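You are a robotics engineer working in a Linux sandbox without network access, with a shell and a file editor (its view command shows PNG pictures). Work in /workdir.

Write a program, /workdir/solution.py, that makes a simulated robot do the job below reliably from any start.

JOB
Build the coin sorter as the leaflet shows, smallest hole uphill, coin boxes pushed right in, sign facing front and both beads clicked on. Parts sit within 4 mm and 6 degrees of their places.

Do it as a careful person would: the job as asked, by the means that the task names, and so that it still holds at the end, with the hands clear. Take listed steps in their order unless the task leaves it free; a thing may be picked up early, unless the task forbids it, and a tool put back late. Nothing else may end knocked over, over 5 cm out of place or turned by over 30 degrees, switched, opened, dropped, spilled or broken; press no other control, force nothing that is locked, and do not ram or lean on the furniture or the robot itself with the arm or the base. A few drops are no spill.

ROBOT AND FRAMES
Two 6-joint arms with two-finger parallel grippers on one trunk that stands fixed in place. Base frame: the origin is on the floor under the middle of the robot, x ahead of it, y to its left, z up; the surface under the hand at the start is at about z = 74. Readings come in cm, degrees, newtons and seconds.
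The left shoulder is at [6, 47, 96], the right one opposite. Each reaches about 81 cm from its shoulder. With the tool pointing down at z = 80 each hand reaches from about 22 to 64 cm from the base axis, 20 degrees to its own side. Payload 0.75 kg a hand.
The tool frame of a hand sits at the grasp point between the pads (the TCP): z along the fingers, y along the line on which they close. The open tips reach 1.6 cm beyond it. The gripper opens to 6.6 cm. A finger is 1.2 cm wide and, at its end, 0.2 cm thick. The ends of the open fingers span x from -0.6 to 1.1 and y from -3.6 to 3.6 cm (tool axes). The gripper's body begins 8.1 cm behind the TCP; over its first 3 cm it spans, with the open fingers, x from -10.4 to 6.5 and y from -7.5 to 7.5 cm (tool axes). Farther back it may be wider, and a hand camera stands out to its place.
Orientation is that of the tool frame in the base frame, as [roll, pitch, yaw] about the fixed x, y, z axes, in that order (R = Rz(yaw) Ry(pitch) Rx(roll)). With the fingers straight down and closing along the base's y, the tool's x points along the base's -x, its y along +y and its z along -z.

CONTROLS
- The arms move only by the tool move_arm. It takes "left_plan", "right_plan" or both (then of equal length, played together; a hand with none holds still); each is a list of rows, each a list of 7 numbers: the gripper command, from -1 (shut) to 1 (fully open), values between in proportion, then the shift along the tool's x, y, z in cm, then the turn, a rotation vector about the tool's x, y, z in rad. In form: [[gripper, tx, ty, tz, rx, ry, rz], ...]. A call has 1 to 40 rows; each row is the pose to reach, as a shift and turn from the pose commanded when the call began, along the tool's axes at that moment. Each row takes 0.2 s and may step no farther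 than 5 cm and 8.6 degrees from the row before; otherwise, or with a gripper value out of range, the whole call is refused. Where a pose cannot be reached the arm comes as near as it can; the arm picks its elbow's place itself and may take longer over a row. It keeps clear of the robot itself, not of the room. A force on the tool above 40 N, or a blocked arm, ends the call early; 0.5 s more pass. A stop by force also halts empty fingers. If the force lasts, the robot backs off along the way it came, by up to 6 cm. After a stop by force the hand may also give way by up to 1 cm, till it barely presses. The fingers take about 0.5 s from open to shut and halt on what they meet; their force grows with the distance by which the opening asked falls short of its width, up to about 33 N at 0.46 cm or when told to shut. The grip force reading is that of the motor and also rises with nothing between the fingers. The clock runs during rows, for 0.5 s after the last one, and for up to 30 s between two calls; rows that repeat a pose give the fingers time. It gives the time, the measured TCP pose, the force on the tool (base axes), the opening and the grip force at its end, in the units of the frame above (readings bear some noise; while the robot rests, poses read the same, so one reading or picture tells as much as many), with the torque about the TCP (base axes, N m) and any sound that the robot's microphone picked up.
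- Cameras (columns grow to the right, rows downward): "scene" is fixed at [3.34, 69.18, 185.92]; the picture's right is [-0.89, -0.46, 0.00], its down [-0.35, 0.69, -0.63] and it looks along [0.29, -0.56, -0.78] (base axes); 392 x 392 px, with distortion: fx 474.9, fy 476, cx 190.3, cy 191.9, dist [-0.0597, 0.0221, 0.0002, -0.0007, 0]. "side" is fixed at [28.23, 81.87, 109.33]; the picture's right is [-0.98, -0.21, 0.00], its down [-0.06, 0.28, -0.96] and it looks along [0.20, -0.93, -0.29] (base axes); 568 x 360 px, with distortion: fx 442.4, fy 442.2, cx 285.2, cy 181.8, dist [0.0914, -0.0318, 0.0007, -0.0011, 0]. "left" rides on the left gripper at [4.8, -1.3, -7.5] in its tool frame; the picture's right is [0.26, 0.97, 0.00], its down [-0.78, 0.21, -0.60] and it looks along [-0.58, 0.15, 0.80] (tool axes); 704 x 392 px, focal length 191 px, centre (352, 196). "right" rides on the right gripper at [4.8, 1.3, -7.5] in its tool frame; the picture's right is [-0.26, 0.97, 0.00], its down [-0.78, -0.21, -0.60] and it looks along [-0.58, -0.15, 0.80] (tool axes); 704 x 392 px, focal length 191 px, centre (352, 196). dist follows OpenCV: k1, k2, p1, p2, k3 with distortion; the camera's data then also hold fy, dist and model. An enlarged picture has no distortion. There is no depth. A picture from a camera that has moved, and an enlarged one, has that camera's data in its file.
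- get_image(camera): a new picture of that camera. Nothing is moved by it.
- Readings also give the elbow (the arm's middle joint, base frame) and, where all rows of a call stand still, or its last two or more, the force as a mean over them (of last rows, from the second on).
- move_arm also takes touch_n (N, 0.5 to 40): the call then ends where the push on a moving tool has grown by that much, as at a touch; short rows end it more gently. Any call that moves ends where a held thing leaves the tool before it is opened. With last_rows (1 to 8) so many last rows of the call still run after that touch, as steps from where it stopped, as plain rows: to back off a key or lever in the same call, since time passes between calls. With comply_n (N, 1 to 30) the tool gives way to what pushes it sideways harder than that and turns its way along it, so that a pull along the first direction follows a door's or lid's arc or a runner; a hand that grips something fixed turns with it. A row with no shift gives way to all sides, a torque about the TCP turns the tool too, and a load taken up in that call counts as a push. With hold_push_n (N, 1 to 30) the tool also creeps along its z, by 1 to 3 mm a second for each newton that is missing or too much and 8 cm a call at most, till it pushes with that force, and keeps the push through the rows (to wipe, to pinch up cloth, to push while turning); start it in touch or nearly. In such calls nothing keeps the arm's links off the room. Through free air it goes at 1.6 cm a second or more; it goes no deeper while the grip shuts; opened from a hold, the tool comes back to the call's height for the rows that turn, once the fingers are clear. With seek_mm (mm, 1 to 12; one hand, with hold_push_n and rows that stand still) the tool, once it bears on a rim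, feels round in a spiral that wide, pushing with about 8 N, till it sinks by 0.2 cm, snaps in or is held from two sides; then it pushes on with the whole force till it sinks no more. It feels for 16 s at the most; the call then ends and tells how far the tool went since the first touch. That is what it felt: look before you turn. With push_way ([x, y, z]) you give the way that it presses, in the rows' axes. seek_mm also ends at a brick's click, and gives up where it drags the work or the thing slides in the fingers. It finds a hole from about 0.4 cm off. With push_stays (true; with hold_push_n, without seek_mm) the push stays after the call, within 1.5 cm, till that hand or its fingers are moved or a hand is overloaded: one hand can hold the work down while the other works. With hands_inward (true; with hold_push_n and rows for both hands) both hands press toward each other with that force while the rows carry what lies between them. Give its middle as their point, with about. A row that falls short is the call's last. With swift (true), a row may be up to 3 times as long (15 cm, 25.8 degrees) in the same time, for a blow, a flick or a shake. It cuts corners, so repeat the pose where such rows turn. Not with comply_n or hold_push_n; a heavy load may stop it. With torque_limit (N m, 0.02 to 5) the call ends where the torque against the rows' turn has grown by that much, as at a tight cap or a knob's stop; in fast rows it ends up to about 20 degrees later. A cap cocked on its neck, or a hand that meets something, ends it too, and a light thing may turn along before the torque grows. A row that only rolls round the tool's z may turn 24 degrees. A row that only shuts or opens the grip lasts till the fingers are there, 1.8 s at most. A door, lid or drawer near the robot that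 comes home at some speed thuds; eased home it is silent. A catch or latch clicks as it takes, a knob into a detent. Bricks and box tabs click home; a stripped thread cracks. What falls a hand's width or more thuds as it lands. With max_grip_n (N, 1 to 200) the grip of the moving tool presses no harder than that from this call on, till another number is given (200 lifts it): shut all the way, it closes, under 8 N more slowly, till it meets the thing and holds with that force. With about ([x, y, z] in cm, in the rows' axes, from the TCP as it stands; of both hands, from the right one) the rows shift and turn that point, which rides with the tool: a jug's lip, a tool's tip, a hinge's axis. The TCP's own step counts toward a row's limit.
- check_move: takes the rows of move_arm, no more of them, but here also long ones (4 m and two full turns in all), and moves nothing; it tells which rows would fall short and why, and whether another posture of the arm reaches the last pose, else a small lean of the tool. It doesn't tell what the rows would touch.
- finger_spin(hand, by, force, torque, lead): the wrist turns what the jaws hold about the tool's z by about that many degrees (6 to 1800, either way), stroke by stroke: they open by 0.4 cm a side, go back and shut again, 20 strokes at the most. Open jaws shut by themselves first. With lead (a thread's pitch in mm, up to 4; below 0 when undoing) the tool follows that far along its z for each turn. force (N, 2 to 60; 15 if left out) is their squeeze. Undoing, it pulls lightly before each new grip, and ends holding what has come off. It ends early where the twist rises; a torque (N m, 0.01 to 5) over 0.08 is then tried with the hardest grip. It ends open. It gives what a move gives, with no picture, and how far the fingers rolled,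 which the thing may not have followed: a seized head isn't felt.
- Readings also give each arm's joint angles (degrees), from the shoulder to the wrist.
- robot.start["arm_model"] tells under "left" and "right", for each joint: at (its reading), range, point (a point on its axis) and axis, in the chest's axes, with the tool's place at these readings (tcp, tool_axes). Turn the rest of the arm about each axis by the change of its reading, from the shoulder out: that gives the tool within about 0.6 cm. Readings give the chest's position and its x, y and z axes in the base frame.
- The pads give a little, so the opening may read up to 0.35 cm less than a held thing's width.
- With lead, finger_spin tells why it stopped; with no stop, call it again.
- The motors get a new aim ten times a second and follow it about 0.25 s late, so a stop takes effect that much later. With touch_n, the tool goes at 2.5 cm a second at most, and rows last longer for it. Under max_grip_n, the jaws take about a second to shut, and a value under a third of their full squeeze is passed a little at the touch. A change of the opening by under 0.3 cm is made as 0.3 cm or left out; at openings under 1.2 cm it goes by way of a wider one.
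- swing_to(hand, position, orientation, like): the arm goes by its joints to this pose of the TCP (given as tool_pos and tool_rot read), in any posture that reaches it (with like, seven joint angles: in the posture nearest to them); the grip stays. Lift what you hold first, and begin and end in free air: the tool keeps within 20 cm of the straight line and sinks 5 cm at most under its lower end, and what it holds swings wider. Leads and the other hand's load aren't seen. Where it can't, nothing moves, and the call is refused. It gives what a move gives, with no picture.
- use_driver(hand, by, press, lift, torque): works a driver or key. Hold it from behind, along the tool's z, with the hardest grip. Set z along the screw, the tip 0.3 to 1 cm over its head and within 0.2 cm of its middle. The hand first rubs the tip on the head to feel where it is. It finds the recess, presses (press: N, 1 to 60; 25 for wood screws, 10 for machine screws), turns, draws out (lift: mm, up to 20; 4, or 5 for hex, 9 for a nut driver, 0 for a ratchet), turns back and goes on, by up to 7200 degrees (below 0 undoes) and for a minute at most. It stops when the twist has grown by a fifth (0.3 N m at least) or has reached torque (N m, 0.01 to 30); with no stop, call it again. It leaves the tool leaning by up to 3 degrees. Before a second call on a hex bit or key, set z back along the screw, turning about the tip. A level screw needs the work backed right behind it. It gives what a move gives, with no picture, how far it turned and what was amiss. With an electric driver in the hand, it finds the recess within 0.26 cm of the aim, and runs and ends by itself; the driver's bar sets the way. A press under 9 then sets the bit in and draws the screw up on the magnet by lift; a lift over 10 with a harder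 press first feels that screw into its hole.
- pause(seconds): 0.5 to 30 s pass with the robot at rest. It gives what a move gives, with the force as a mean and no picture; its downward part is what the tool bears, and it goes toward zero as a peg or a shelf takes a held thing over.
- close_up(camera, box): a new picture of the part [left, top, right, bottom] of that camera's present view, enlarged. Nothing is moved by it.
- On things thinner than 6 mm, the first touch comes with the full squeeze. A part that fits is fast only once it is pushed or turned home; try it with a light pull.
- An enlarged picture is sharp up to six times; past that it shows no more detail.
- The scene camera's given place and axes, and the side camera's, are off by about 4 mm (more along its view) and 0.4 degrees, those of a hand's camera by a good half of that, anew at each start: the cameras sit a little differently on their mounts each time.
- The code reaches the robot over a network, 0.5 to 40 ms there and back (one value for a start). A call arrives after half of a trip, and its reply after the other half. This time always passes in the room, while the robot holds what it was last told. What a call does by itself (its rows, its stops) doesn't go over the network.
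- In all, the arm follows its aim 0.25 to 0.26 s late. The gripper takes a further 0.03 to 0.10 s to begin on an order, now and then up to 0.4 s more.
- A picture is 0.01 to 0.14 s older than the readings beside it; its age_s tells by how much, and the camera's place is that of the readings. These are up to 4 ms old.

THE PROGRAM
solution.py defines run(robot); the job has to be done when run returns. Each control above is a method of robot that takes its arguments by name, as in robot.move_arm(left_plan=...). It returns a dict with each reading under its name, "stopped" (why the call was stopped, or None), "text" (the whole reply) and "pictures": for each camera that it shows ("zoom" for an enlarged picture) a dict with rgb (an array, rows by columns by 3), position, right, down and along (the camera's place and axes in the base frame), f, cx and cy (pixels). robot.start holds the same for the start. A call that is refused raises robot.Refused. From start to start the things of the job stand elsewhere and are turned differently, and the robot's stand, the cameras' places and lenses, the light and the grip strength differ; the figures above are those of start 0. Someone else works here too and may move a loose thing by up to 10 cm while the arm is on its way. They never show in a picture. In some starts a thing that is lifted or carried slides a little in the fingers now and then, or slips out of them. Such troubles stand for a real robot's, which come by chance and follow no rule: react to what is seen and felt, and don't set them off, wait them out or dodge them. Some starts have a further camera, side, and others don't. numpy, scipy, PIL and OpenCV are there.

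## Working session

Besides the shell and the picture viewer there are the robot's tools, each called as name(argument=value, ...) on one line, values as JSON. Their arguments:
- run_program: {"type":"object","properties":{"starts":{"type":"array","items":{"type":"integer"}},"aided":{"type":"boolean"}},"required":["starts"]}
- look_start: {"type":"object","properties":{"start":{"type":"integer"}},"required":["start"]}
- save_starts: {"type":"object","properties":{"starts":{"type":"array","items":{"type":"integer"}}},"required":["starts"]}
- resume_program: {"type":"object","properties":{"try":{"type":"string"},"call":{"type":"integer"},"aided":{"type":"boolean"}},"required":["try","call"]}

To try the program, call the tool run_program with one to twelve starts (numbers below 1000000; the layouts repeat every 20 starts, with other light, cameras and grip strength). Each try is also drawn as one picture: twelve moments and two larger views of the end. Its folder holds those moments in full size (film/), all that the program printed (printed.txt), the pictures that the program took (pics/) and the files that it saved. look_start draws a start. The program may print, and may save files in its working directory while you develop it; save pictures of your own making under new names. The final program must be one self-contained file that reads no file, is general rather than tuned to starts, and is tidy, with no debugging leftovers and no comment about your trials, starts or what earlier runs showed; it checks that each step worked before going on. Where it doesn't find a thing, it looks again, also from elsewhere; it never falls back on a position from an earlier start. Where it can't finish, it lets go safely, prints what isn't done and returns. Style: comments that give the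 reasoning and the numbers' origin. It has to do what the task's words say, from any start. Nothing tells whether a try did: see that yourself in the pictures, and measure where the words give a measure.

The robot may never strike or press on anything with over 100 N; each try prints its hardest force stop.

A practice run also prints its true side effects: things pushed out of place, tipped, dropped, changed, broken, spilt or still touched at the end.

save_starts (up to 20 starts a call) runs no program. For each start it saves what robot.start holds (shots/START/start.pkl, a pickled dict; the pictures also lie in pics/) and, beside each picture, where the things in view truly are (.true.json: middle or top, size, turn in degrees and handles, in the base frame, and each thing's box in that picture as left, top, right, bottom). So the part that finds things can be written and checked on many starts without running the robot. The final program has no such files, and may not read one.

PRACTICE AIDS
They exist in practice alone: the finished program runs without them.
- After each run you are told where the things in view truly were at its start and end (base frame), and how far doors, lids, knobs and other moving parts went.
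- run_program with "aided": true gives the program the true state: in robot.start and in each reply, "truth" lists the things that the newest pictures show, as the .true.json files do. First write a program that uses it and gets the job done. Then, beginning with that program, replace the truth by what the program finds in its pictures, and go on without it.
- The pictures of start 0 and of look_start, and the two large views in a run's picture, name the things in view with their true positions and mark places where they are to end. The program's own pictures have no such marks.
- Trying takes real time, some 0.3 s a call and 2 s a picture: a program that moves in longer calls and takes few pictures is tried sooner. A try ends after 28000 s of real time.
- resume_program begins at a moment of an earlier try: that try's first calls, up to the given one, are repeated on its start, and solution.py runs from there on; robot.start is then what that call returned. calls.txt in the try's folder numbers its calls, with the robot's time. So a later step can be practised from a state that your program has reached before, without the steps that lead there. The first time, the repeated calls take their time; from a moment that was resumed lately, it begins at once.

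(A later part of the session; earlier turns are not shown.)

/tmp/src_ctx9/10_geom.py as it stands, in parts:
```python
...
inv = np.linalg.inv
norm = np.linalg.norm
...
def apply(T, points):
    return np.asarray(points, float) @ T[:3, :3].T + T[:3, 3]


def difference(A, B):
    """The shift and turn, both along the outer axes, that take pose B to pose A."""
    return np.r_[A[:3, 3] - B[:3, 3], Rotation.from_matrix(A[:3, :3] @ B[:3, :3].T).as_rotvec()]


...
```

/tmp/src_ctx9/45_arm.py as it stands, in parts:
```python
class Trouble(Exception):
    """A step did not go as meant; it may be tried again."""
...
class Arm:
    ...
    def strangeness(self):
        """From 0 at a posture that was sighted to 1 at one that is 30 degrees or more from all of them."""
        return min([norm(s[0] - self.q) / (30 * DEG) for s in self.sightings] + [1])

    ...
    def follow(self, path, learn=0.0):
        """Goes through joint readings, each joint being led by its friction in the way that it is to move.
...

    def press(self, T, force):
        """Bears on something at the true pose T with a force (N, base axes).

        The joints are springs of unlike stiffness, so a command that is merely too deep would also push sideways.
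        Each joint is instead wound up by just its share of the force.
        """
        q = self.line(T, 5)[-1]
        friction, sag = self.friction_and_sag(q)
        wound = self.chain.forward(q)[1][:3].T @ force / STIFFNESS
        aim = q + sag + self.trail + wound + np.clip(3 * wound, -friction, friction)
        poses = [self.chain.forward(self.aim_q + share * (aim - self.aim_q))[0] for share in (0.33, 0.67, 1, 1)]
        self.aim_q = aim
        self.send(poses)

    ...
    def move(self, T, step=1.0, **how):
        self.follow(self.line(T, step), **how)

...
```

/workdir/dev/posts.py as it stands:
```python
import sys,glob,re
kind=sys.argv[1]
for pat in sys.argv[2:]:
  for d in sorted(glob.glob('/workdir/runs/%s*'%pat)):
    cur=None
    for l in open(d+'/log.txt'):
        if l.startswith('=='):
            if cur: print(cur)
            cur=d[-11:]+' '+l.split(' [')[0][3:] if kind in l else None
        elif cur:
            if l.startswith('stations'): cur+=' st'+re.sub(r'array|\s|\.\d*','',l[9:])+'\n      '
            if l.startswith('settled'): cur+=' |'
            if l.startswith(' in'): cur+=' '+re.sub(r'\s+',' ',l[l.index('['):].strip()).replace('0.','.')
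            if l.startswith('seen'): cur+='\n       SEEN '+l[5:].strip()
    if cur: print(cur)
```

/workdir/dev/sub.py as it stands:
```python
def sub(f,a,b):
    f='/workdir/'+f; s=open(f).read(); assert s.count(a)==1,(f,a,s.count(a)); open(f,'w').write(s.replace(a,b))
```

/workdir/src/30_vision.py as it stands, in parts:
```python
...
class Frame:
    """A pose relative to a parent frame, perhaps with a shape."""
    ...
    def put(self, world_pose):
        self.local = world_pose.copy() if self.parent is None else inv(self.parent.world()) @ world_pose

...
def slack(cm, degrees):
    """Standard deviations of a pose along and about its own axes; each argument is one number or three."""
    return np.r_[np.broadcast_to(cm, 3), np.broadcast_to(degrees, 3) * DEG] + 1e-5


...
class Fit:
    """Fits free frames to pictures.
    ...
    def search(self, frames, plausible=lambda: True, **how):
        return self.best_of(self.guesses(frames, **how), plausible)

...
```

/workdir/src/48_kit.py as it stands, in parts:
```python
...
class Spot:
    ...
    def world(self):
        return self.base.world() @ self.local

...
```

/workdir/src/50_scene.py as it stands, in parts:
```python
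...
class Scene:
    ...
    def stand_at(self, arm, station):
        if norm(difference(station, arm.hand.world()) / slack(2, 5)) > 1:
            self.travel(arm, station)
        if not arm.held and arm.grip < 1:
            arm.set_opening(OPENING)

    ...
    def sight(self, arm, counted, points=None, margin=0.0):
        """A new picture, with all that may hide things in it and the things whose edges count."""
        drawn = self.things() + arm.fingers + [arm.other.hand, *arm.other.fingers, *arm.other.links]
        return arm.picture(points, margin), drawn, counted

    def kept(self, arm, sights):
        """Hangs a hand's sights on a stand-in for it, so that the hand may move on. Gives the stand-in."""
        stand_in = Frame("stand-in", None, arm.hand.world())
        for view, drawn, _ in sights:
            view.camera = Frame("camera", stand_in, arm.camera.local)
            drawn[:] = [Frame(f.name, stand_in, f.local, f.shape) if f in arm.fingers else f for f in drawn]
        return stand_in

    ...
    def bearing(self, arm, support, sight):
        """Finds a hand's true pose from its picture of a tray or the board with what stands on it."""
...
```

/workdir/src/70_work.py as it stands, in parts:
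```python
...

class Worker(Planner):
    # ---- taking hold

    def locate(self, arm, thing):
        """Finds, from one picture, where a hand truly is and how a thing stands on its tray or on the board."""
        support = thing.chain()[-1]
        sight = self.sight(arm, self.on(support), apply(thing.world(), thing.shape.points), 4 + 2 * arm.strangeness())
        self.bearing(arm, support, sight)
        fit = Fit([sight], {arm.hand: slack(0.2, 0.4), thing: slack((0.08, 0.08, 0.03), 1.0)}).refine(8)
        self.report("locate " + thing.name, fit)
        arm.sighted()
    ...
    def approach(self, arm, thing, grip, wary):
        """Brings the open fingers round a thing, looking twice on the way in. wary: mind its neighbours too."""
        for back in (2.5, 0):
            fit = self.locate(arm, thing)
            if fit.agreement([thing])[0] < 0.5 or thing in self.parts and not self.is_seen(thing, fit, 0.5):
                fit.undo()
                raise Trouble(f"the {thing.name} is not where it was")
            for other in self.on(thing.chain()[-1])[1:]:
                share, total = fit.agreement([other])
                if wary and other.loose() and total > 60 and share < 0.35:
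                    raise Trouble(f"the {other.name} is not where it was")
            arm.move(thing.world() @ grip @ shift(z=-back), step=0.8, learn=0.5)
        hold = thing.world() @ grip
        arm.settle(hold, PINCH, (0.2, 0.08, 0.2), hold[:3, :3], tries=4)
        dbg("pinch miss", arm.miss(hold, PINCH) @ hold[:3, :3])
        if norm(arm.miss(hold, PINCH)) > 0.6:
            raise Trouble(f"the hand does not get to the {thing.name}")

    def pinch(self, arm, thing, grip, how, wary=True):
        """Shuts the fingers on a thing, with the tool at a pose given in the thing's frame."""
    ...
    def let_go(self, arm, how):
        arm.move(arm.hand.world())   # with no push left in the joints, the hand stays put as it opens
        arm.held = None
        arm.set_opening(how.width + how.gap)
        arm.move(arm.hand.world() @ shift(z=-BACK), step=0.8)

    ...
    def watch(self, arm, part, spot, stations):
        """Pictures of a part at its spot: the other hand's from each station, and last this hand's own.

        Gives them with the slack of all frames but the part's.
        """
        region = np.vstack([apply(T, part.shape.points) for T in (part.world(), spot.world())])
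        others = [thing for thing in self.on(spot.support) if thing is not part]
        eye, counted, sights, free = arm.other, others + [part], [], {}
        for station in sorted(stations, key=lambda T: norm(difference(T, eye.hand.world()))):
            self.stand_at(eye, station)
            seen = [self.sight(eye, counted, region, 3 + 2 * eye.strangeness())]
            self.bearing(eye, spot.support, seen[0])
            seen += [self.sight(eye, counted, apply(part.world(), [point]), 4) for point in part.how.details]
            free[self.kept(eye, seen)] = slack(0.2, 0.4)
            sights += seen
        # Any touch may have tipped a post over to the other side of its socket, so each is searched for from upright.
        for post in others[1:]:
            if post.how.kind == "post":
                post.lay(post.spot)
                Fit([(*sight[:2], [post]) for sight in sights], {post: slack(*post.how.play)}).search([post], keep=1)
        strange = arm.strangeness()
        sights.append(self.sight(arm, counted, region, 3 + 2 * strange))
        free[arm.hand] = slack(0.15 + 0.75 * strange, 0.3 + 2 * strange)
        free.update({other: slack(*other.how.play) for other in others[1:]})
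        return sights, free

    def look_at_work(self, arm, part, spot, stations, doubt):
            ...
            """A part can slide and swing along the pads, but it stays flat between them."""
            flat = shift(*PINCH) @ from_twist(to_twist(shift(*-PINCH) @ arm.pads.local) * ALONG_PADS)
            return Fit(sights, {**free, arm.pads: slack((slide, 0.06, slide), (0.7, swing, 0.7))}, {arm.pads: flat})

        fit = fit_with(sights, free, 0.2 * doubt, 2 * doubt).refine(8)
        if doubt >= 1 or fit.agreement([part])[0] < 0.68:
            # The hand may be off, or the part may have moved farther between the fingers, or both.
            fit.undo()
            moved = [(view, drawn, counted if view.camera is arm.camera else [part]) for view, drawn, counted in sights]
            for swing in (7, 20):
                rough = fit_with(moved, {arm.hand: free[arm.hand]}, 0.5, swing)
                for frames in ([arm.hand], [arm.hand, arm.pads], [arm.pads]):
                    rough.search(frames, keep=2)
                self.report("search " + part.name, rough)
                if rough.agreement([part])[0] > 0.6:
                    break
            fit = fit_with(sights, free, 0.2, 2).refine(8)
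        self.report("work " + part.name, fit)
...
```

run_program(starts=[0,5])

```text
start 0: the program ran to its end; ended at 1412 s after 772 calls; force stops 0; side effects: none; picture: runs/045_start0/film.png
truly, at the start (base frame, cm): stop wall middle [38.4, -37.7, 77.7], turned -85.0 degrees; upright rib middle [56.0, 18.7, 81.0], turned -90.0 degrees; upright rib middle [56.0, 33.7, 80.5], turned -90.0 degrees; upright rib middle [56.0, 13.7, 80.1], turned -90.0 degrees; upright rib middle [56.0, 23.7, 79.6], turned -90.0 degrees; upright rib middle [56.0, 28.7, 79.6], turned -90.0 degrees; holed ramp middle [32.9, -38.2, 75.6], turned -85.0 degrees; side rail middle [53.7, -36.2, 80.0], turned -85.0 degrees; side rail middle [48.9, -36.7, 80.0], turned -85.0 degrees; coin slot block middle [33.2, 29.7, 75.6], turned 0.0 degrees; coin box middle [43.7, 20.3, 76.1], turned -90.0 degrees; coin box middle [43.7, 33.9, 76.1], turned -90.0 degrees; coin box middle [43.7, 13.5, 76.1], turned -90.0 degrees; coin box middle [43.7, 27.1, 76.1], turned -90.0 degrees; sign post middle [58.3, -30.8, 84.1], turned -85.0 degrees; sign post middle [59.3, -40.8, 84.1], turned -85.0 degrees
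truly, at the end (base frame, cm): stop wall middle [38.4, -37.7, 77.7], turned -85.0 degrees; upright rib middle [56.0, 18.7, 81.0], turned -90.0 degrees; upright rib middle [56.0, 33.7, 80.5], turned -90.0 degrees; upright rib middle [56.0, 13.7, 80.1], turned -90.0 degrees; upright rib middle [56.0, 23.7, 79.6], turned -90.0 degrees; upright rib middle [56.0, 28.7, 79.6], turned -90.0 degrees; holed ramp middle [32.9, -38.2, 75.6], turned -85.0 degrees; side rail middle [53.7, -36.2, 80.0], turned -85.0 degrees; side rail middle [48.9, -36.7, 80.0], turned -85.0 degrees; coin slot block middle [33.2, 29.7, 75.6], turned 0.0 degrees; coin box middle [43.7, 20.3, 76.1], turned -90.0 degrees; coin box middle [43.7, 33.9, 76.1], turned -90.0 degrees; coin box middle [43.7, 13.5, 76.1], turned -90.0 degrees; coin box middle [43.7, 27.1, 76.1], turned -90.0 degrees; sign post middle [58.3, -30.8, 84.1], turned -85.0 degrees; sign post middle [59.3, -40.8, 84.1], turned -85.0 degrees
old first [0.06 0.09 0.21] creep/3s [0.04 0.07 0.11] tries [2, 6, 12, 10, 1, 8, 5, 1, 3, 10] insert [0.04 0.09 0.22]
new2 first [0.05 0.08 0.29] creep/3s [0.03 0.03 0.06] tries [3, 6, 2, 4, 5, 2, 7, 10, 2, 7] insert [0.06 0.1  0.24]
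new4 first [0.06 0.06 0.23] creep/3s [0.02 0.03 0.06] tries [11, 7, 6, 4, 12, 1, 12, 11, 8, 4] insert [0.06 0.11 0.3 ]
old first [0.1  0.04 0.11] creep/3s [0.05 0.05 0.13] tries [1, 2, 11, 2, 1, 0, 2, 10, 6, 0] insert [0.09 0.04 0.13]
new2 first [0.11 0.06 0.12] creep/3s [0.04 0.02 0.05] tries [3, 8, 7, 1, 5, 5, 2, 3, 3, 1] insert [0.11 0.07 0.18]
new4 first [0.14 0.08 0.18] creep/3s [0.03 0.02 0.04] tries [1, 3, 2, 4, 2, 2, 2, 8, 3, 2] insert [0.14 0.09 0.17]
old first [0.07 0.09 0.25] creep/3s [0.06 0.05 0.11] tries [6, 10, 9, 1, 12, 1, 8, 5, 1, 3] insert [0.07 0.09 0.16]
new2 first [0.09 0.09 0.27] creep/3s [0.02 0.02 0.04] tries [6, 5, 12, 2, 12, 8, 7, 6, 9, 7] insert [0.09 0.09 0.24]
new4 first [0.1  0.08 0.27] creep/3s [0.03 0.03 0.02] tries [7, 12, 5, 12, 12, 6, 2, 4, 6, 12] insert [0.07 0.13 0.24]

start 5: the program ran to its end; ended at 986 s after 509 calls; force stops 0; side effects: none; picture: runs/045_start5/film.png
truly, at the start (base frame, cm): stop wall middle [33.2, -42.7, 77.7], turned -87.0 degrees; upright rib middle [51.0, 13.7, 81.0], turned -90.0 degrees; upright rib middle [51.0, 28.7, 80.5], turned -90.0 degrees; upright rib middle [51.0, 8.7, 80.1], turned -90.0 degrees; upright rib middle [51.0, 18.7, 79.6], turned -90.0 degrees; upright rib middle [51.0, 23.7, 79.6], turned -90.0 degrees; holed ramp middle [27.7, -43.0, 75.6], turned -87.0 degrees; side rail middle [48.6, -41.9, 80.0], turned -87.0 degrees; side rail middle [43.8, -42.1, 80.0], turned -87.0 degrees; coin slot block middle [28.2, 24.7, 75.6], turned 0.0 degrees; coin box middle [38.7, 15.3, 76.1], turned -90.0 degrees; coin box middle [38.7, 28.9, 76.1], turned -90.0 degrees; coin box middle [38.7, 8.5, 76.1], turned -90.0 degrees; coin box middle [38.7, 22.1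, 76.1], turned -90.0 degrees; sign post middle [53.4, -36.6, 84.1], turned -87.0 degrees; sign post middle [53.9, -46.6, 84.1], turned -87.0 degrees
truly, at the end (base frame, cm): stop wall middle [33.2, -42.7, 77.7], turned -87.0 degrees; upright rib middle [51.0, 13.7, 81.0], turned -90.0 degrees; upright rib middle [51.0, 28.7, 80.5], turned -90.0 degrees; upright rib middle [51.0, 8.7, 80.1], turned -90.0 degrees; upright rib middle [51.0, 18.7, 79.6], turned -90.0 degrees; upright rib middle [51.0, 23.7, 79.6], turned -90.0 degrees; holed ramp middle [27.7, -43.0, 75.6], turned -87.0 degrees; side rail middle [48.6, -41.9, 80.0], turned -87.0 degrees; side rail middle [43.8, -42.1, 80.0], turned -87.0 degrees; coin slot block middle [28.2, 24.7, 75.6], turned 0.0 degrees; coin box middle [38.7, 15.3, 76.1], turned -90.0 degrees; coin box middle [38.7, 28.9, 76.1], turned -90.0 degrees; coin box middle [38.7, 8.5, 76.1], turned -90.0 degrees; coin box middle [38.7, 22.1, 76.1], turned -90.0 degrees; sign post middle [53.4, -36.6, 84.1], turned -87.0 degrees; sign post middle [53.9, -46.6, 84.1], turned -87.0 degrees
old first [0.06 0.05 0.12] creep/3s [0.04 0.04 0.15] tries [3, 1, 2, 1, 2, 5, 1, 4, 5, 8] insert [0.06 0.06 0.12]
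new2 first [0.08 0.05 0.17] creep/3s [0.02 0.02 0.06] tries [0, 1, 2, 2, 2, 2, 3, 3, 2, 1] insert [0.09 0.05 0.21]
new4 first [0.08 0.07 0.15] creep/3s [0.02 0.03 0.04] tries [1, 1, 2, 0, 2, 1, 4, 3, 3, 7] insert [0.08 0.12 0.15]
old first [0.07 0.05 0.09] creep/3s [0.08 0.04 0.14] tries [6, 5, 3, 10, 4, 3, 3, 2, 1, 2] insert [0.08 0.07 0.1 ]
new2 first [0.1  0.09 0.09] creep/3s [0.03 0.02 0.04] tries [2, 2, 4, 3, 1, 2, 2, 3, 2, 2] insert [0.09 0.06 0.08]
new4 first [0.09 0.05 0.06] creep/3s [0.03 0.02 0.05] tries [3, 0, 1, 3, 4, 2, 6, 1, 1, 1] insert [0.06 0.06 0.1 ]
old first [0.1  0.07 0.14] creep/3s [0.07 0.06 0.15] tries [5, 2, 5, 3, 3, 2, 4, 0, 5, 1] insert [0.05 0.06 0.06]
new2 first [0.08 0.11 0.13] creep/3s [0.02 0.02 0.04] tries [5, 1, 6, 3, 3, 1, 3, 1, 1, 1] insert [0.08 0.06 0.1 ]
new4 first [0.13 0.06 0.2 ] creep/3s [0.04 0.04 0.06] tries [1, 0, 1, 1, 2, 2, 3, 0, 5, 1] insert [0.07 0.08 0.16]
```

```bash
cd /workdir; ls -t runs | head -3
```

```text
045_start0
045_start5
044_start0
```

```bash
cd /workdir; cat src/10_geom.py | head -20; cat > /tmp/ed5.py <<'E'
import sys; sys.path.insert(0,'dev')
from sub import sub
sub('src/45_arm.py','''    def press(self, T, force):''','''    def rest(self):
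        """Takes all push out of the joints. While they bear on their friction, the hand creeps on by 0.4 mm a second."""
        self.heading = np.zeros(6)
        self.follow([self.q])

    def press(self, T, force):''')
W='src/70_work.py'
sub(W,'''        arm.move(arm.hand.world())   # with no push left in the joints, the hand stays put as it opens
''','''        arm.rest()
''')
sub(W,'''            raise Trouble(f"the hand does not get to the {thing.name}")
''','''            raise Trouble(f"the hand does not get to the {thing.name}")
        arm.rest()
''')
sub(W,'''        eye, counted, sights, free = arm.other, others + [part], [], {}
        for station in sorted(stations, key=lambda T: norm(difference(T, eye.hand.world()))):
            self.stand_at(eye, station)
            seen = [self.sight(eye, counted, region, 3 + 2 * eye.strangeness())]
            self.bearing(eye, spot.support, seen[0])
            seen += [self.sight(eye, counted, apply(part.world(), [point]), 4) for point in part.how.details]
            free[self.kept(eye, seen)] = slack(0.2, 0.4)
            sights += seen
''','''        eye, counted, taken, free = arm.other, others + [part], [], {}
        arm.rest()
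        for station in sorted(stations, key=lambda T: norm(difference(T, eye.hand.world()))):
            self.stand_at(eye, station)
            seen = [self.sight(eye, counted, region, 3 + 2 * eye.strangeness())]
            seen += [self.sight(eye, counted, apply(part.world(), [point]), 4) for point in part.how.details]
            self.bearing(eye, spot.support, seen[0])
            free[self.kept(eye, seen)] = slack(0.2, 0.4)
            taken += [(sight, part.world()) for sight in seen]
        strange = arm.strangeness()
        own = self.sight(arm, counted, region, 3 + 2 * strange)
''')
sub(W,'''                Fit([(*sight[:2], [post]) for sight in sights], {post: slack(*post.how.play)}).search([post], keep=1)
        strange = arm.strangeness()
        sights.append(self.sight(arm, counted, region, 3 + 2 * strange))
''','''                Fit([(*sight[:2], [post]) for sight, _ in taken], {post: slack(*post.how.play)}).search([post], keep=1)
''')
sub(W,'''        free.update({other: slack(*other.how.play) for other in others[1:]})
        return sights, free
''','''        free.update({other: slack(*other.how.play) for other in others[1:]})
        return [half for sight, then in taken for half in up_to_date(sight, part, then)] + [own], free
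''')
sub(W,'''            moved = [(view, drawn, counted if view.camera is arm.camera else [part]) for view, drawn, counted in sights]
''','''            moved = [(view, drawn, [part]) for view, drawn, counted in sights[:-1] if part in counted] + sights[-1:]
''')
sub(W,'''

class Worker(Planner):''','''

def up_to_date(sight, part, then):
    """Splits a sight in two if a part has crept on from the pose that it then had: for it, the camera is moved along."""
    view, drawn, counted = sight
    if np.allclose(part.world(), then):
        return [sight]
    along = copy.copy(view)
    along.camera = Frame("camera", view.camera.parent)
    along.camera.put(part.world() @ inv(then) @ view.camera.world())
    return [(view, drawn, [thing for thing in counted if thing is not part]), (along, drawn, [part])]


class Worker(Planner):''')
E
python3 /tmp/ed5.py; grep -n "^import\|^from" src/*.py
```

```text
import colorsys
import itertools
from contextlib import suppress
from dataclasses import dataclass, replace

import cv2
import numpy as np
from scipy.spatial import ConvexHull
from scipy.spatial.transform import Rotation

# --------------------------------------------------------------------------------------
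# Poses. All lengths are cm; a pose is a 4 x 4 matrix; a twist is (shift, rotation vector).
# --------------------------------------------------------------------------------------

DEG = np.pi / 180
inv = np.linalg.inv
norm = np.linalg.norm


def pose(p=(0, 0, 0), R=None):
src/10_geom.py:1:import colorsys
src/10_geom.py:2:import itertools
src/10_geom.py:3:from contextlib import suppress
src/10_geom.py:4:from dataclasses import dataclass, replace
src/10_geom.py:6:import cv2
src/10_geom.py:7:import numpy as np
src/10_geom.py:8:from scipy.spatial import ConvexHull
src/10_geom.py:9:from scipy.spatial.transform import Rotation
```

```bash
cd /workdir; cat > /tmp/ed6.py <<'E'
import sys; sys.path.insert(0,'dev')
from sub import sub
W='src/70_work.py'
sub('src/10_geom.py','import colorsys\n','import colorsys\nimport copy\n')
sub(W,'''def up_to_date(sight, part, then):
    """Splits a sight in two if a part has crept on from the pose that it then had: for it, the camera is moved along."""
    view, drawn, counted = sight
    if np.allclose(part.world(), then):
        return [sight]
''','''def up_to_date(sight, arm, then):
    """Splits a sight in two if a hand has crept from the pose that it then had: for its part, the camera goes along."""
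    view, drawn, counted = sight
    if not arm.held or np.allclose(arm.hand.world(), then):
        return [sight]
''')
sub(W,'''along.camera.put(part.world() @ inv(then)''','''along.camera.put(arm.hand.world() @ inv(then)''')
sub(W,'''if thing is not part]), (along, drawn, [part])]''','''if thing is not arm.held]), (along, drawn, [arm.held])]''')
sub(W,'''(sight, part.world()) for sight in seen''','''(sight, arm.hand.world()) for sight in seen''')
sub(W,'''up_to_date(sight, part, then)] +''','''up_to_date(sight, arm, then)] +''')
E
python3 /tmp/ed6.py; dev/b.sh e5 19; cat dev/build.py
```

```text
import sys,glob
# build.py [exp file] [last prefix]: concatenates the sources (and an experiment's run) into solution.py
fs=sorted(glob.glob('/workdir/src/[0-9]*.py'))
if len(sys.argv)>2: fs=[f for f in fs if f.split('/')[-1][:2]<=sys.argv[2]]
parts=[open(f).read().strip('\n') for f in fs]
if len(sys.argv)>1: parts+=[open(f).read() for f in sys.argv[1].split(',')]
open('/workdir/solution.py','w').write('\n\n\n'.join(parts).rstrip('\n')+'\n')
compile(open('/workdir/solution.py').read(),'solution.py','exec')
```

run_program(starts=[16,19,14,11])

```text
start 16: the program ran to its end; ended at 2754 s after 1551 calls; force stops 0; side effects: none; picture: runs/046_start16/film.png
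truly, at the start (base frame, cm): stop wall middle [48.0, -35.7, 77.7], turned -90.0 degrees; upright rib middle [66.0, 18.7, 81.0], turned -90.0 degrees; upright rib middle [66.0, 33.7, 80.5], turned -90.0 degrees; upright rib middle [66.0, 13.7, 80.1], turned -90.0 degrees; upright rib middle [66.0, 23.7, 79.6], turned -90.0 degrees; upright rib middle [66.0, 28.7, 79.6], turned -90.0 degrees; holed ramp middle [42.5, -35.7, 75.6], turned -90.0 degrees; side rail middle [63.4, -35.7, 80.0], turned -90.0 degrees; side rail middle [58.6, -35.7, 80.0], turned -90.0 degrees; coin slot block middle [43.2, 29.7, 75.6], turned 0.0 degrees; coin box middle [53.7, 20.3, 76.1], turned -90.0 degrees; coin box middle [53.7, 33.9, 76.1], turned -90.0 degrees; coin box middle [53.1, 12.6, 76.1], turned 91.0 degrees; coin box middle [53.7, 27.1, 76.1], turned -90.0 degrees; sign post middle [68.5, -30.7, 84.1], turned -90.0 degrees; sign post middle [68.5, -40.7, 84.1], turned -90.0 degrees
truly, at the end (base frame, cm): stop wall middle [53.4, -6.3, 77.5], turned -92.0 degrees; upright rib middle [48.7, 4.2, 80.8], turned -92.0 degrees; upright rib middle [48.5, -1.0, 80.3], turned -92.0 degrees; upright rib middle [48.4, -6.2, 79.9], turned -92.0 degrees; upright rib middle [48.2, -11.4, 79.4], turned -92.0 degrees; upright rib middle [48.0, -16.6, 79.4], turned -92.0 degrees; holed ramp middle [48.4, -4.7, 85.2], turned -92.0 degrees; side rail middle [45.5, -5.3, 84.9], turned -92.0 degrees; side rail middle [51.3, -5.5, 84.9], turned -92.0 degrees; coin slot block middle [48.8, 4.3, 90.0], turned 88.0 degrees; coin box middle [47.9, 1.5, 77.4], turned -92.0 degrees; coin box middle [47.8, -3.7, 77.4], turned -92.0 degrees; coin box middle [47.6, -8.8, 77.4], turned -92.0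 degrees; coin box middle [47.5, -14.0, 77.4], turned -92.0 degrees; sign post middle [55.0, -13.9, 85.4], turned -122.0 degrees; sign post middle [55.4, 1.1, 85.4], turned -75.0 degrees
Mishap: the right bead is not where it was.
The coin sorter is built.

start 19: the program ran to its end; ended at 2613 s after 1492 calls; force stops 0; side effects: none; picture: runs/046_start19/film.png
truly, at the start (base frame, cm): stop wall middle [48.0, -35.7, 77.7], turned -90.0 degrees; upright rib middle [66.0, 18.7, 81.0], turned -90.0 degrees; upright rib middle [66.0, 33.7, 80.5], turned -90.0 degrees; upright rib middle [66.0, 13.7, 80.1], turned -90.0 degrees; upright rib middle [66.0, 23.7, 79.6], turned -90.0 degrees; upright rib middle [66.0, 28.7, 79.6], turned -90.0 degrees; holed ramp middle [42.5, -35.7, 75.6], turned -90.0 degrees; side rail middle [63.4, -35.7, 80.0], turned -90.0 degrees; side rail middle [58.6, -35.7, 80.0], turned -90.0 degrees; coin slot block middle [43.2, 29.7, 75.6], turned 0.0 degrees; coin box middle [53.7, 20.3, 76.1], turned -90.0 degrees; coin box middle [53.7, 33.9, 76.1], turned -90.0 degrees; coin box middle [53.7, 13.5, 76.1], turned -90.0 degrees; coin box middle [53.7, 27.1, 76.1], turned -90.0 degrees; sign post middle [68.5, -30.7, 84.1], turned -90.0 degrees; sign post middle [68.5, -40.7, 84.1], turned -90.0 degrees
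truly, at the end (base frame, cm): stop wall middle [53.8, -6.3, 77.5], turned -89.0 degrees; upright rib middle [48.6, 4.0, 80.8], turned -89.0 degrees; upright rib middle [48.7, -1.2, 80.3], turned -89.0 degrees; upright rib middle [48.7, -6.4, 79.9], turned -89.0 degrees; upright rib middle [48.8, -11.6, 79.4], turned -89.0 degrees; upright rib middle [48.9, -16.9, 79.4], turned -89.0 degrees; holed ramp middle [48.7, -4.9, 85.2], turned -89.0 degrees; side rail middle [45.8, -5.6, 84.9], turned -89.0 degrees; side rail middle [51.6, -5.5, 84.9], turned -89.0 degrees; coin slot block middle [48.7, 4.1, 90.0], turned 91.0 degrees; coin box middle [48.0, 1.2, 77.4], turned -89.0 degrees; coin box middle [48.0, -3.9, 77.4], turned -89.0 degrees; coin box middle [48.1, -9.1, 77.4], turned -89.0 degrees; coin box middle [48.2, -14.3, 77.4], turned -89.0 degrees; sign post middle [55.8, -13.8, 85.4], turned -74.0 degrees; sign post middle [55.6, 1.2, 85.4], turned -75.0 degrees
Mishap: the board did not follow the hand.
The coin sorter is built.

start 14: the program ran to its end; ended at 2723 s after 1627 calls; force stops 0; side effects: none; picture: runs/046_start14/film.png
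truly, at the start (base frame, cm): stop wall middle [32.5, -37.2, 77.7], turned -91.0 degrees; upright rib middle [51.0, 18.7, 81.0], turned -90.0 degrees; upright rib middle [51.0, 33.7, 80.5], turned -90.0 degrees; upright rib middle [51.0, 13.7, 80.1], turned -90.0 degrees; upright rib middle [51.0, 23.7, 79.6], turned -90.0 degrees; upright rib middle [51.0, 28.7, 79.6], turned -90.0 degrees; holed ramp middle [27.0, -37.1, 75.6], turned -91.0 degrees; side rail middle [47.9, -37.5, 80.0], turned -91.0 degrees; side rail middle [43.1, -37.4, 80.0], turned -91.0 degrees; coin slot block middle [28.2, 29.7, 75.6], turned 0.0 degrees; coin box middle [38.7, 20.3, 76.1], turned -90.0 degrees; coin box middle [38.7, 33.9, 76.1], turned -90.0 degrees; coin box middle [38.7, 13.5, 76.1], turned -90.0 degrees; coin box middle [38.7, 27.1, 76.1], turned -90.0 degrees; sign post middle [53.1, -32.6, 84.1], turned -91.0 degrees; sign post middle [52.9, -42.5, 84.1], turned -91.0 degrees
truly, at the end (base frame, cm): stop wall middle [52.0, -5.6, 77.5], turned -89.0 degrees; upright rib middle [46.7, 4.6, 80.8], turned -88.0 degrees; upright rib middle [46.8, -0.6, 80.3], turned -88.0 degrees; upright rib middle [46.9, -5.8, 79.9], turned -88.0 degrees; upright rib middle [47.0, -11.0, 79.4], turned -88.0 degrees; upright rib middle [47.2, -16.2, 79.4], turned -89.0 degrees; holed ramp middle [46.9, -4.2, 85.2], turned -89.0 degrees; side rail middle [44.0, -5.0, 84.9], turned -88.0 degrees; side rail middle [49.8, -4.9, 84.9], turned -89.0 degrees; coin slot block middle [46.7, 4.8, 90.0], turned -88.0 degrees; coin box middle [46.1, 2.0, 77.4], turned -89.0 degrees; coin box middle [46.1, -3.3, 77.4], turned -88.0 degrees; coin box middle [46.2, -8.4, 77.4], turned -89.0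 degrees; coin box middle [46.4, -13.7, 77.4], turned -88.0 degrees; sign post middle [53.9, -13.1, 85.4], turned -147.0 degrees; sign post middle [53.6, 1.9, 85.4], turned -86.0 degrees
Mishap: the left bead does not go right in.
The coin sorter is built.

start 11: the program ran to its end; ended at 2550 s after 1470 calls; force stops 0; side effects: none; picture: runs/046_start11/film.png
truly, at the start (base frame, cm): stop wall middle [37.5, -35.4, 77.7], turned -93.0 degrees; upright rib middle [56.0, 18.7, 81.0], turned -90.0 degrees; upright rib middle [56.0, 33.7, 80.5], turned -90.0 degrees; upright rib middle [56.0, 13.7, 80.1], turned -90.0 degrees; upright rib middle [56.0, 23.7, 79.6], turned -90.0 degrees; upright rib middle [56.0, 28.7, 79.6], turned -90.0 degrees; holed ramp middle [32.0, -35.1, 75.6], turned -93.0 degrees; side rail middle [52.9, -36.2, 80.0], turned -93.0 degrees; side rail middle [48.1, -35.9, 80.0], turned -93.0 degrees; coin slot block middle [33.2, 29.7, 75.6], turned 0.0 degrees; coin box middle [43.7, 20.3, 76.1], turned -90.0 degrees; coin box middle [43.7, 33.9, 76.1], turned -90.0 degrees; coin box middle [43.7, 13.5, 76.1], turned -90.0 degrees; coin box middle [43.7, 27.1, 76.1], turned -90.0 degrees; sign post middle [58.2, -31.4, 84.1], turned -93.0 degrees; sign post middle [57.7, -41.4, 84.1], turned -93.0 degrees
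truly, at the end (base frame, cm): stop wall middle [53.4, -5.9, 77.5], turned -90.0 degrees; upright rib middle [48.3, 4.5, 80.8], turned -90.0 degrees; upright rib middle [48.3, -0.8, 80.3], turned -89.0 degrees; upright rib middle [48.4, -6.0, 79.9], turned -90.0 degrees; upright rib middle [48.4, -11.1, 79.4], turned -90.0 degrees; upright rib middle [48.4, -16.4, 79.4], turned -90.0 degrees; holed ramp middle [48.3, -4.4, 85.2], turned -90.0 degrees; side rail middle [45.4, -5.1, 84.9], turned -90.0 degrees; side rail middle [51.2, -5.1, 84.9], turned -90.0 degrees; coin slot block middle [48.3, 4.6, 90.0], turned -89.0 degrees; coin box middle [47.7, 1.7, 77.4], turned -90.0 degrees; coin box middle [47.7, -3.5, 77.4], turned -90.0 degrees; coin box middle [47.7, -8.5, 77.4], turned -90.0 degrees; coin box middle [47.8, -13.8, 77.4], turned -90.0 degrees; sign post middle [55.3, -13.4, 85.4], turned -145.0 degrees; sign post middle [55.2, 1.6, 85.4], turned -90.0 degrees
Mishap: the rib 4 does not go right in.
Mishap: the blue box is not where it was.
The coin sorter is built.
```

```bash
cd /workdir; python3 dev/s.py 046; python3 dev/posts.py post 046; for s in 16 19 14 11; do grep -c snap runs/046_start$s/log.txt; grep -o "SWAY [-.0-9]*\|== centre.\{12\}" runs/046_start$s/log.txt | awk '{printf "%s ",$2}'; echo; done
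```

```text
046_start11 [1454 clock 2501 cpu 417] stowalRx2 rib4Lx4[!!the rib 4 does not go right in.] rib4Rx2 rib2L[slide#140(0.4,-0.5,-0)] ramR[slide#170(0.2,0.5,-0)] bluboxL[!!the blue box is not where it was.] sigRx2 lefbeaL[The coin sorter is built.]
046_start14 [1611 clock 2673 cpu 451] stowalRx3 rib2Lx2 sigRx8 rigbeaR[dbt#465] lefbeaLx2[slide#499(-0.1,-0.3,4), !!the left bead does not go right in., The coin sorter is built.]
046_start16 [1535 clock 2704 cpu 457] stowalRx2 bluboxL[slide#286(0.0,-0.1,3)] lefposRx2 sigRx3 rigbeaL[!!the right bead is not where it was.] rigbeaL[slide#465(-0.1,-0.2,3)] lefbeaL[dbt#507, dbt#510, The coin sorter is built.]
046_start19 [1476 clock 2565 cpu 433] start[!!the board did not follow the hand.] rib5Lx3 rib4Rx2 sigRx4 lefbeaL[dbt#479, dbt#482, slide#487(0.0,0.1,3), The coin sorter is built.]
046_start11 left post right lean 45 st[([-5,22,19]),([-31,1,27])]
       | [ .08 .02 -.25] [-.02 .03 -.08] [-.02 -.1 -.06] [ .02 -.09 .11]
       SEEN [ 0.02 0.04 0.16 -0.16 -0.03 0.44]
046_start11 right post right lean 45 st[([-7,32,28]),([-40,9,24])]
       | [.04 .06 .02] [ .06 -.01 -.06] [ .2 -.03 -.06] [ .05 .03 -. ]
       SEEN [ 0.05 -0.08 0.16 -0.3 -0.15 1.24]
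046_start14 left post right lean 45 st[([-5,22,19]),([-31,1,27])]
       | [-.15 -.08 -.05] [.07 .05 .18] [.06 .05 .1 ] [.02 . .14]
       SEEN [ 0.05 0.02 0.14 -0.01 0.46 0.85]
046_start14 right post right lean 45 st[([-6,26,23]),([-40,9,24])]
       | [.07 .08 .02] [-.03 .01 -.06] [-.11 .04 .06] [-.02 .03 .03]
       SEEN [ 0.17 -0.04 0.24 -0.39 -0.43 1.29]
046_start16 left post right lean 45 st[([-5,22,19]),([-33,1,22])]
       | [.33 .22 .52] | [-.04 -.11 -.03] [-.04 .1 .11] [ .02 -.08 -.07] [ .09 -.06 .02]
       SEEN [-0.  0.  0.05 -0.25 -0.4  0.35]
046_start16 right post right lean 45 st[([-12,24,23]),([-40,9,24])]
       | [ .08 .03 -.1 ] [ .01 -.01 -.07] [ . .05 -.05] [-. .04 .07]
       SEEN [ 0.1 -0.02 0.26 -0.34 0.06 -0.45]
046_start19 left post right lean 45 st[([-5,22,19]),([-33,1,21])]
       | [-.04 .03 -.03] [ . -.02 .04] [-.02 -.03 -.03] [.12 .1 . ]
       SEEN [ 0.01 0.03 0.19 -0.37 0.11 0.83]
046_start19 right post right lean 45 st[([-7,32,28]),([-40,9,24])]
       | [ .07 -.01 .2 ] [.11 . .07] [ .09 -.03 .06] [ .18 -.02 .12]
       SEEN [-0.07 -0.03 0.02 -0.04 -0.38 0.55]
2
0.01 0.06 0.06 0.06 0.01 0.01 -0.13 -0.07 -0.06 0.00 -0.08 -0.07 -0.00 0.00 0.00 -0.01 0.00 0.00 0.01 0.03 0.03 0.01 -0.00 -0.01 -0.01 -0.01 -0.01 0.00 -0.01 -0.00 -0.05 -0.26 -0.07 -0.02 -0.00 0.00 0.01 0.03 0.04 0.04 0.03 0.19 0.11 0.11 0.09 0.09 0.08 0.09 0.09 0.10 0.11 0.08 -0.06 -0.03 -0.02 -0.02 0.01 0.00 0.01 0.02 0.02 0.11 0.10 0.10 0.11 0.10 0.11 0.17 0.14 0.09 0.11 0.09 0.11 0.01 -0.01 
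2
0.02 -0.05 -0.03 -0.02 -0.15 -0.09 -0.11 -0.13 -0.11 -0.01 -0.08 -0.08 -0.05 -0.04 -0.03 -0.02 -0.04 -0.02 -0.04 -0.01 0.00 -0.03 -0.04 -0.09 -0.05 -0.04 -0.04 -0.04 -0.03 -0.03 -0.04 -0.09 -0.08 -0.07 -0.07 -0.06 -0.04 -0.03 -0.04 -0.06 -0.02 -0.01 -0.03 -0.07 -0.07 -0.06 -0.06 -0.07 -0.04 -0.03 -0.06 -0.17 -0.16 -0.14 -0.13 -0.10 -0.10 -0.09 -0.09 -0.10 0.03 -0.01 0.01 0.02 0.02 0.05 0.03 -0.02 -0.03 -0.10 -0.26 -0.06 -0.10 0.03 -0.09 -0.04 -0.04 
2
-0.03 -0.01 -0.01 0.05 0.00 -0.09 -0.07 -0.08 -0.06 -0.11 -0.08 -0.02 -0.02 -0.01 -0.02 0.00 -0.00 0.01 0.01 0.08 0.00 0.02 0.04 0.05 0.05 0.05 0.05 0.05 0.06 0.06 0.03 0.01 0.02 0.03 0.05 0.06 0.07 0.05 0.13 0.15 0.10 0.09 -0.05 -0.05 -0.01 -0.01 -0.01 -0.02 -0.01 -0.02 -0.13 -0.14 -0.11 -0.10 -0.09 -0.08 -0.08 -0.08 0.01 -0.00 -0.02 -0.00 0.00 0.01 0.01 -0.01 -0.07 -0.17 -0.18 -0.25 -0.11 -0.11 -0.17 -0.03 -0.07 
2
0.00 0.03 0.02 -0.01 -0.07 -0.00 -0.04 -0.04 -0.02 -0.03 -0.00 0.03 0.03 0.05 0.05 0.06 0.03 0.03 0.04 0.04 -0.01 0.00 0.03 0.04 0.06 0.05 0.04 0.04 0.05 0.03 -0.13 -0.07 -0.05 -0.05 -0.02 -0.01 0.00 -0.04 -0.02 0.22 -0.00 0.03 0.02 -0.10 -0.09 -0.10 -0.10 -0.08 -0.09 -0.09 -0.10 -0.07 -0.11 -0.10 -0.09 -0.07 -0.06 -0.06 -0.07 -0.09 0.00 -0.03 -0.02 -0.01 -0.01 -0.01 0.09 -0.03 -0.05 -0.07 -0.05 -0.04 -0.05 -0.08 -0.06 0.00 -0.04 
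```

```bash
cd /workdir; for d in runs/046* runs/042* runs/038* runs/045*; do echo $d $(stat -c %y $d/calls.txt $d/log.txt $d/film.png | cut -c12-19) $(stat -c %y $(ls -tr $d/* -d | head -1) | cut -c12-19); done; stat -c %y solution.py /tmp/ed6.py
```

```text
runs/046_start11 00:00:00 18:42:40 00:00:00 00:00:00
runs/046_start14 00:00:00 18:49:47 00:00:00 00:00:00
runs/046_start16 00:00:00 18:48:37 00:00:00 00:00:00
runs/046_start19 00:00:00 18:45:20 00:00:00 00:00:00
runs/042_start14 00:00:00 15:50:32 00:00:00 00:00:00
runs/042_start16 00:00:00 16:11:32 00:00:00 00:00:00
runs/042_start18 00:00:00 15:28:55 00:00:00 00:00:00
runs/042_start19 00:00:00 15:30:08 00:00:00 00:00:00
runs/038_start0 00:00:00 14:20:53 00:00:00 00:00:00
runs/038_start11 00:00:00 14:32:47 00:00:00 00:00:00
runs/038_start13 00:00:00 14:28:03 00:00:00 00:00:00
runs/038_start14 00:00:00 13:51:54 00:00:00 00:00:00
runs/038_start15 00:00:00 14:28:03 00:00:00 00:00:00
runs/038_start16 00:00:00 14:01:12 00:00:00 00:00:00
runs/038_start17 00:00:00 14:24:51 00:00:00 00:00:00
runs/038_start2 00:00:00 14:20:52 00:00:00 00:00:00
runs/045_start0 00:00:00 17:40:25 00:00:00 00:00:00
runs/045_start5 00:00:00 17:36:20 00:00:00 00:00:00
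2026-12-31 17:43:27.683754331 +0000
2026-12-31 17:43:27.641471465 +0000
```

```bash
cd /workdir; for d in runs/046* runs/042* runs/038* runs/036* runs/03[0-5]*; do [ -f $d/start.json ] && echo $d $(stat -c %y $d/start.json $d/log.txt | cut -c12-19) calls $(wc -l < $d/calls.txt) pics $(grep -c "get_image\|close_up" $d/calls.txt); done; nproc; free -g; df -h /workdir | tail -1
```

```text
runs/046_start11 17:44:01 18:42:40 calls 1470 pics 440
runs/046_start14 17:44:01 18:49:47 calls 1627 pics 524
runs/046_start16 17:44:01 18:48:37 calls 1551 pics 475
runs/046_start19 17:44:01 18:45:20 calls 1492 pics 457
runs/042_start14 14:46:28 15:50:32 calls 1673 pics 614
runs/042_start16 14:46:28 16:11:32 calls 1850 pics 709
runs/042_start18 14:46:27 15:28:55 calls 1237 pics 428
runs/042_start19 14:46:28 15:30:08 calls 1253 pics 400
runs/038_start0 13:30:47 14:20:53 calls 1269 pics 430
runs/038_start11 13:30:46 14:32:47 calls 1584 pics 519
runs/038_start13 13:30:35 14:28:03 calls 1418 pics 481
runs/038_start14 13:30:46 13:51:54 calls 609 pics 201
runs/038_start15 13:30:35 14:28:03 calls 1487 pics 507
runs/038_start16 13:30:35 14:01:12 calls 810 pics 233
runs/038_start17 13:30:46 14:24:51 calls 1303 pics 454
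runs/038_start2 13:30:35 14:20:52 calls 1285 pics 456
runs/036_start1 09:57:28 11:37:24 calls 1672 pics 588
runs/036_start12 09:58:07 11:25:35 calls 1511 pics 505
runs/036_start14 09:57:28 10:40:55 calls 785 pics 238
runs/036_start15 09:57:59 10:27:12 calls 540 pics 152
runs/036_start3 09:57:25 10:40:21 calls 758 pics 238
runs/036_start8 09:57:19 11:16:48 calls 1381 pics 459
runs/030_start1 02:40:29 03:09:41 calls 814 pics 232
runs/030_start10 02:40:28 03:32:00 calls 1377 pics 460
runs/030_start12 02:40:40 04:20:13 calls 2284 pics 916
runs/030_start14 02:40:40 02:41:29 calls 27 pics 10
runs/030_start15 02:40:29 03:06:39 calls 751 pics 220
runs/030_start3 02:40:40 03:48:50 calls 1624 pics 604
runs/030_start6 02:40:39 03:26:53 calls 1176 pics 388
runs/030_start8 02:40:28 03:05:31 calls 751 pics 215
2
               total        used        free      shared  buff/cache   available
Mem:               3           0           3           0           0           3
Swap:              0           0           0
/dev/vda        252G   11G   71G  13% /
```

```bash
cd /workdir; ls runs | cut -c1-3 | sort | uniq -c | awk '$1>=6{printf "%s:%s ",$2,$1}'; echo; for r in $(ls runs | cut -c1-3 | sort | uniq -c | awk '$1>8{print $2}'); do for d in runs/$r*; do echo $d $(ls -l --time-style=+%T -tr $d | grep -v "00:00:00" | sed -n '2p;$p' | awk '{print $6}'); done; done | head -40
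```

```text
026:6 027:6 030:8 036:6 038:8 040:6 041:6 
```

```bash
cd /workdir; grep -n "Mishap" -B22 runs/046_start19/log.txt | cut -c1-220 | head -60
```

```text
11-   mark slot block 0.82 262
12-  #7 stock green box 0.76/1205 left ha[ 0.53 0.28 0.16 0.54 -1.22 -0.09] green b[ 0.07 -0.04 0.03 -0.09 -0.06 0.21] green box 0.81/287
13-   mark green box 0.79 57
14-  #8 stock blue box 0.73/1639 left ha[ 0.48 -0.  0.27 -0.1 -1.14 -0.03] blue bo[-0.05 0.03 0.02 0.29 0.1  0.28] blue box 0.85/195
15-   mark blue box 0.84 46
16-  #9 stock yellow box 0.75/1300 left ha[ 0.43 0.05 0.15 0.03 -0.97 -0.03] yellow [-0.05 0.  0.02 -0.52 0.14 -0.04] yellow box 0.78/243
17-   mark yellow box 0.82 57
18-  #10 stock red box 0.75/1586 left ha[ 0.56 0.09 0.29 0.08 -1.31 -0. ] red box[-0.01 -0.02 0.02 -0.37 -0.04 -0.02] red box 0.82/256
19-   mark red box 0.83 56
20-  #11 stock right bead 0.50/428 left ha[ 0.15 0.38 0.15 0.74 -0.34 -0.49] right b[ 0.07 -0.09 0.01 -0.18 0.43 0.01] right bead 0.92/55
21-   mark right bead 0.92 55
22-  #12 stock left bead 0.59/730 left ha[ 0.26 0.45 0.25 0.89 -0.7 -0.28] left be[ 0.04 -0.03 0.  -0.23 0.17 0.09] left bead 0.96/55
23-   mark left bead 0.96 55
24--- checkpoint 35 clock 38 cpu 5
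25-rehearsed [48.   -6.61] 99.20219208948899
26-  #13 bearing 0.97/358 right h[ 0.08 -0.4 -0.19 1.71 -0.03 -1.27] board[ 0.01 0.01 -0.  0.  0.  0.02]
27-  #14 locate board 0.97/358 right h[ 0. 0. -0. 0. 0. 0.] board[ 0. -0. -0. 0. -0. 0.]
28-  #15 bearing 0.96/362 right h[-0.03 -0.1 -0.03 0.15 -0.1 -0. ] board[-0.  0.01 -0.  0.  0.  0.02]
29-  #16 locate board 0.96/362 right h[ 0. 0. -0. 0. -0. 0.] board[ 0. -0. 0. 0. 0. 0.]
30-pinch miss [-0.07  0.04  0.02]
31-opening 2.17
32-  #17 board moved 0.85/460 board[ 1.2 -0.05 0.  0.  -0.  -2.79] right h[-0.14 0.19 0.23 0.71 0.26 -0.45]
33:Mishap: the board did not follow the hand.
```

```bash
cd /workdir; for d in runs/046* runs/038_start{0,2,11}; do echo $d; grep "^seen" $d/log.txt | tr -d '[]' | awk '{printf "%s ",$4}'; echo; done; grep -n "Mishap: the rib 4" -B32 runs/046_start11/log.txt | grep -v bearing | cut -c1-200
```

```text
runs/046_start11
0.04 0.04 0.05 0.31 0.25 0.12 -0.05 -0.06 -0.08 0.05 -0.02 0.05 0. 0.13 0.06 0.27 0.14 0.19 0.11 0.16 0.16 0.06 0.15 0.2 
runs/046_start14
0.08 0.05 0.03 0.02 0.04 0.01 -0.07 -0.06 0.07 -0.02 0.18 0.02 0.42 0.03 0.2 0.07 0.5 0.21 0.14 0.24 0.11 0.11 0.31 0.17 
runs/046_start16
0.07 0.03 0.04 0.04 0.01 0.02 -0.01 -0.03 -0.04 0.06 0.01 0.07 0.06 0.31 0.08 0.09 0.16 0.21 0.14 0.05 0.26 0.22 0.05 0.15 0.18 
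runs/046_start19
0.02 0.07 0.02 0.03 0.07 -0. 0. -0.04 -0.04 0.07 -0.01 0.09 0.08 0.17 0.09 0.48 0.11 0.15 0.14 0.19 0.02 0.07 0.11 0.09 
runs/038_start0
-0.01 0.03 0.02 0.03 0.01 -0.06 -0.08 -0.12 0.03 0.02 0.02 -0.01 0.19 0.07 0.12 0.14 0.05 0.13 0.03 0.04 0.06 0.05 0.02 
runs/038_start2
0.02 0.05 0.02 0.03 0.01 -0.07 -0.09 -0.06 0.01 -0.04 0.02 -0. 0.18 0.03 0.33 0.13 0.42 0.01 0.06 -0.01 0.04 0.05 0.03 
runs/038_start11
0. 0.05 0.02 0.04 0.02 -0.01 -0.01 -0.07 -0.06 0.01 0.01 0.05 -0.01 0.08 0.11 0.18 0.07 0.27 0.07 0.05 0.02 0.04 0.06 0.01 
106-  #62 check rib 5 0.83/1227 right h[ 0.02 -0.  0.  0.  -0.02 0.05] rib 5[ 0.05 -0.01 0.01 -0.03 -0.05 -0.12] rib 5 0.78/489
107-left at [ 0.04 -0.01 0.01 -0.03 -0.05 -0.12] 0.7785395807335536
108--- checkpoint 180 clock 304 cpu 48
109-== rib 4 left lean 55 [0.  0.  6.4] to [0.  5.2 0. ]
111-  #64 locate rib 4 0.84/919 left ha[-0.  -0.01 0.  -0.05 0.  -0.02] rib 4[0.06 0.01 0.  0.09 0.3 0.08] rib 4 0.93/185
113-  #66 locate rib 4 0.87/612 left ha[-0.01 -0.01 0.01 0.02 0.07 0.04] rib 4[-0.  -0.02 0.  -0.18 -0.04 0.16] rib 4 0.94/147
114-pinch miss [-0.03  0.04  0.07]
115-opening 0.51
116-stations [array([-12.54, -24.29,  22.9 ]), array([-44.65,  -2.8 ,  30.85])]
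118-  #68 search rib 4 0.78/733 left ha[ 0.1 -0.  -0.07 0.03 -0.21 0.03] pads[-0.03 0.03 -0.04 0.18 0.03 -0.1 ] rib 4 0.77/348
119-  #69 work rib 4 0.81/1200 left ha[ 0.01 0.01 -0.  0.05 -0.05 0.02] pads[-0.  0.04 0.02 0.18 0.01 -0.1 ] rib 4 0.81/334
121-  #71 work rib 4 0.82/1226 left ha[-0.03 -0.03 -0.02 -0.14 -0.03 -0.1 ] pads[-0.  0.05 0.04 0.21 0.27 -0.13] rib 4 0.83/346
122-settled -0.06366062469454044 0.011010743050525807 -0.01726298524395152
123- in 0.77 [ 0.15 -0.06  0.2 ]
124- in 0.0 [ 0.17 -0.16  0.93]
126-  #73 work rib 4 0.82/1184 left ha[-0.01 0.01 -0.  0.02 0.26 0.02] pads[ 0.01 0.03 -0.05 -0.16 -0.14 0.23] rib 4 0.82/309
129-  #76 work rib 4 0.83/1818 left ha[-0.01 -0.04 -0.04 0.03 -0.11 0.04] pads[ 0.04 0.04 0.02 -0.02 0.05 -0.2 ] rib 4 0.80/360
130-settled -0.007777150079668552 -0.013558471854156859 0.005635622450117945
131- in 0.77 [-0.04 -0.06 -0.04]
132- in 0.0 [-0.08  0.02 -0.01]
135-  #79 search rib 4 0.84/760 left ha[0.03 0.04 0.04 0.17 0.07 0.07] pads[-0.04 0.03 -0.05 -0.24 0.45 -0.01] rib 4 0.80/329
136-  #80 work rib 4 0.83/1856 left ha[-0.  -0.  0.  -0.  -0.  0.01] pads[-0.01 0.03 0.01 -0.2  0.16 -0.04] rib 4 0.80/331
137-seen [ 0.06 -0.02 0.31 0.5  0.24 -0.35]
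138:Mishap: the rib 4 does not go right in.
```

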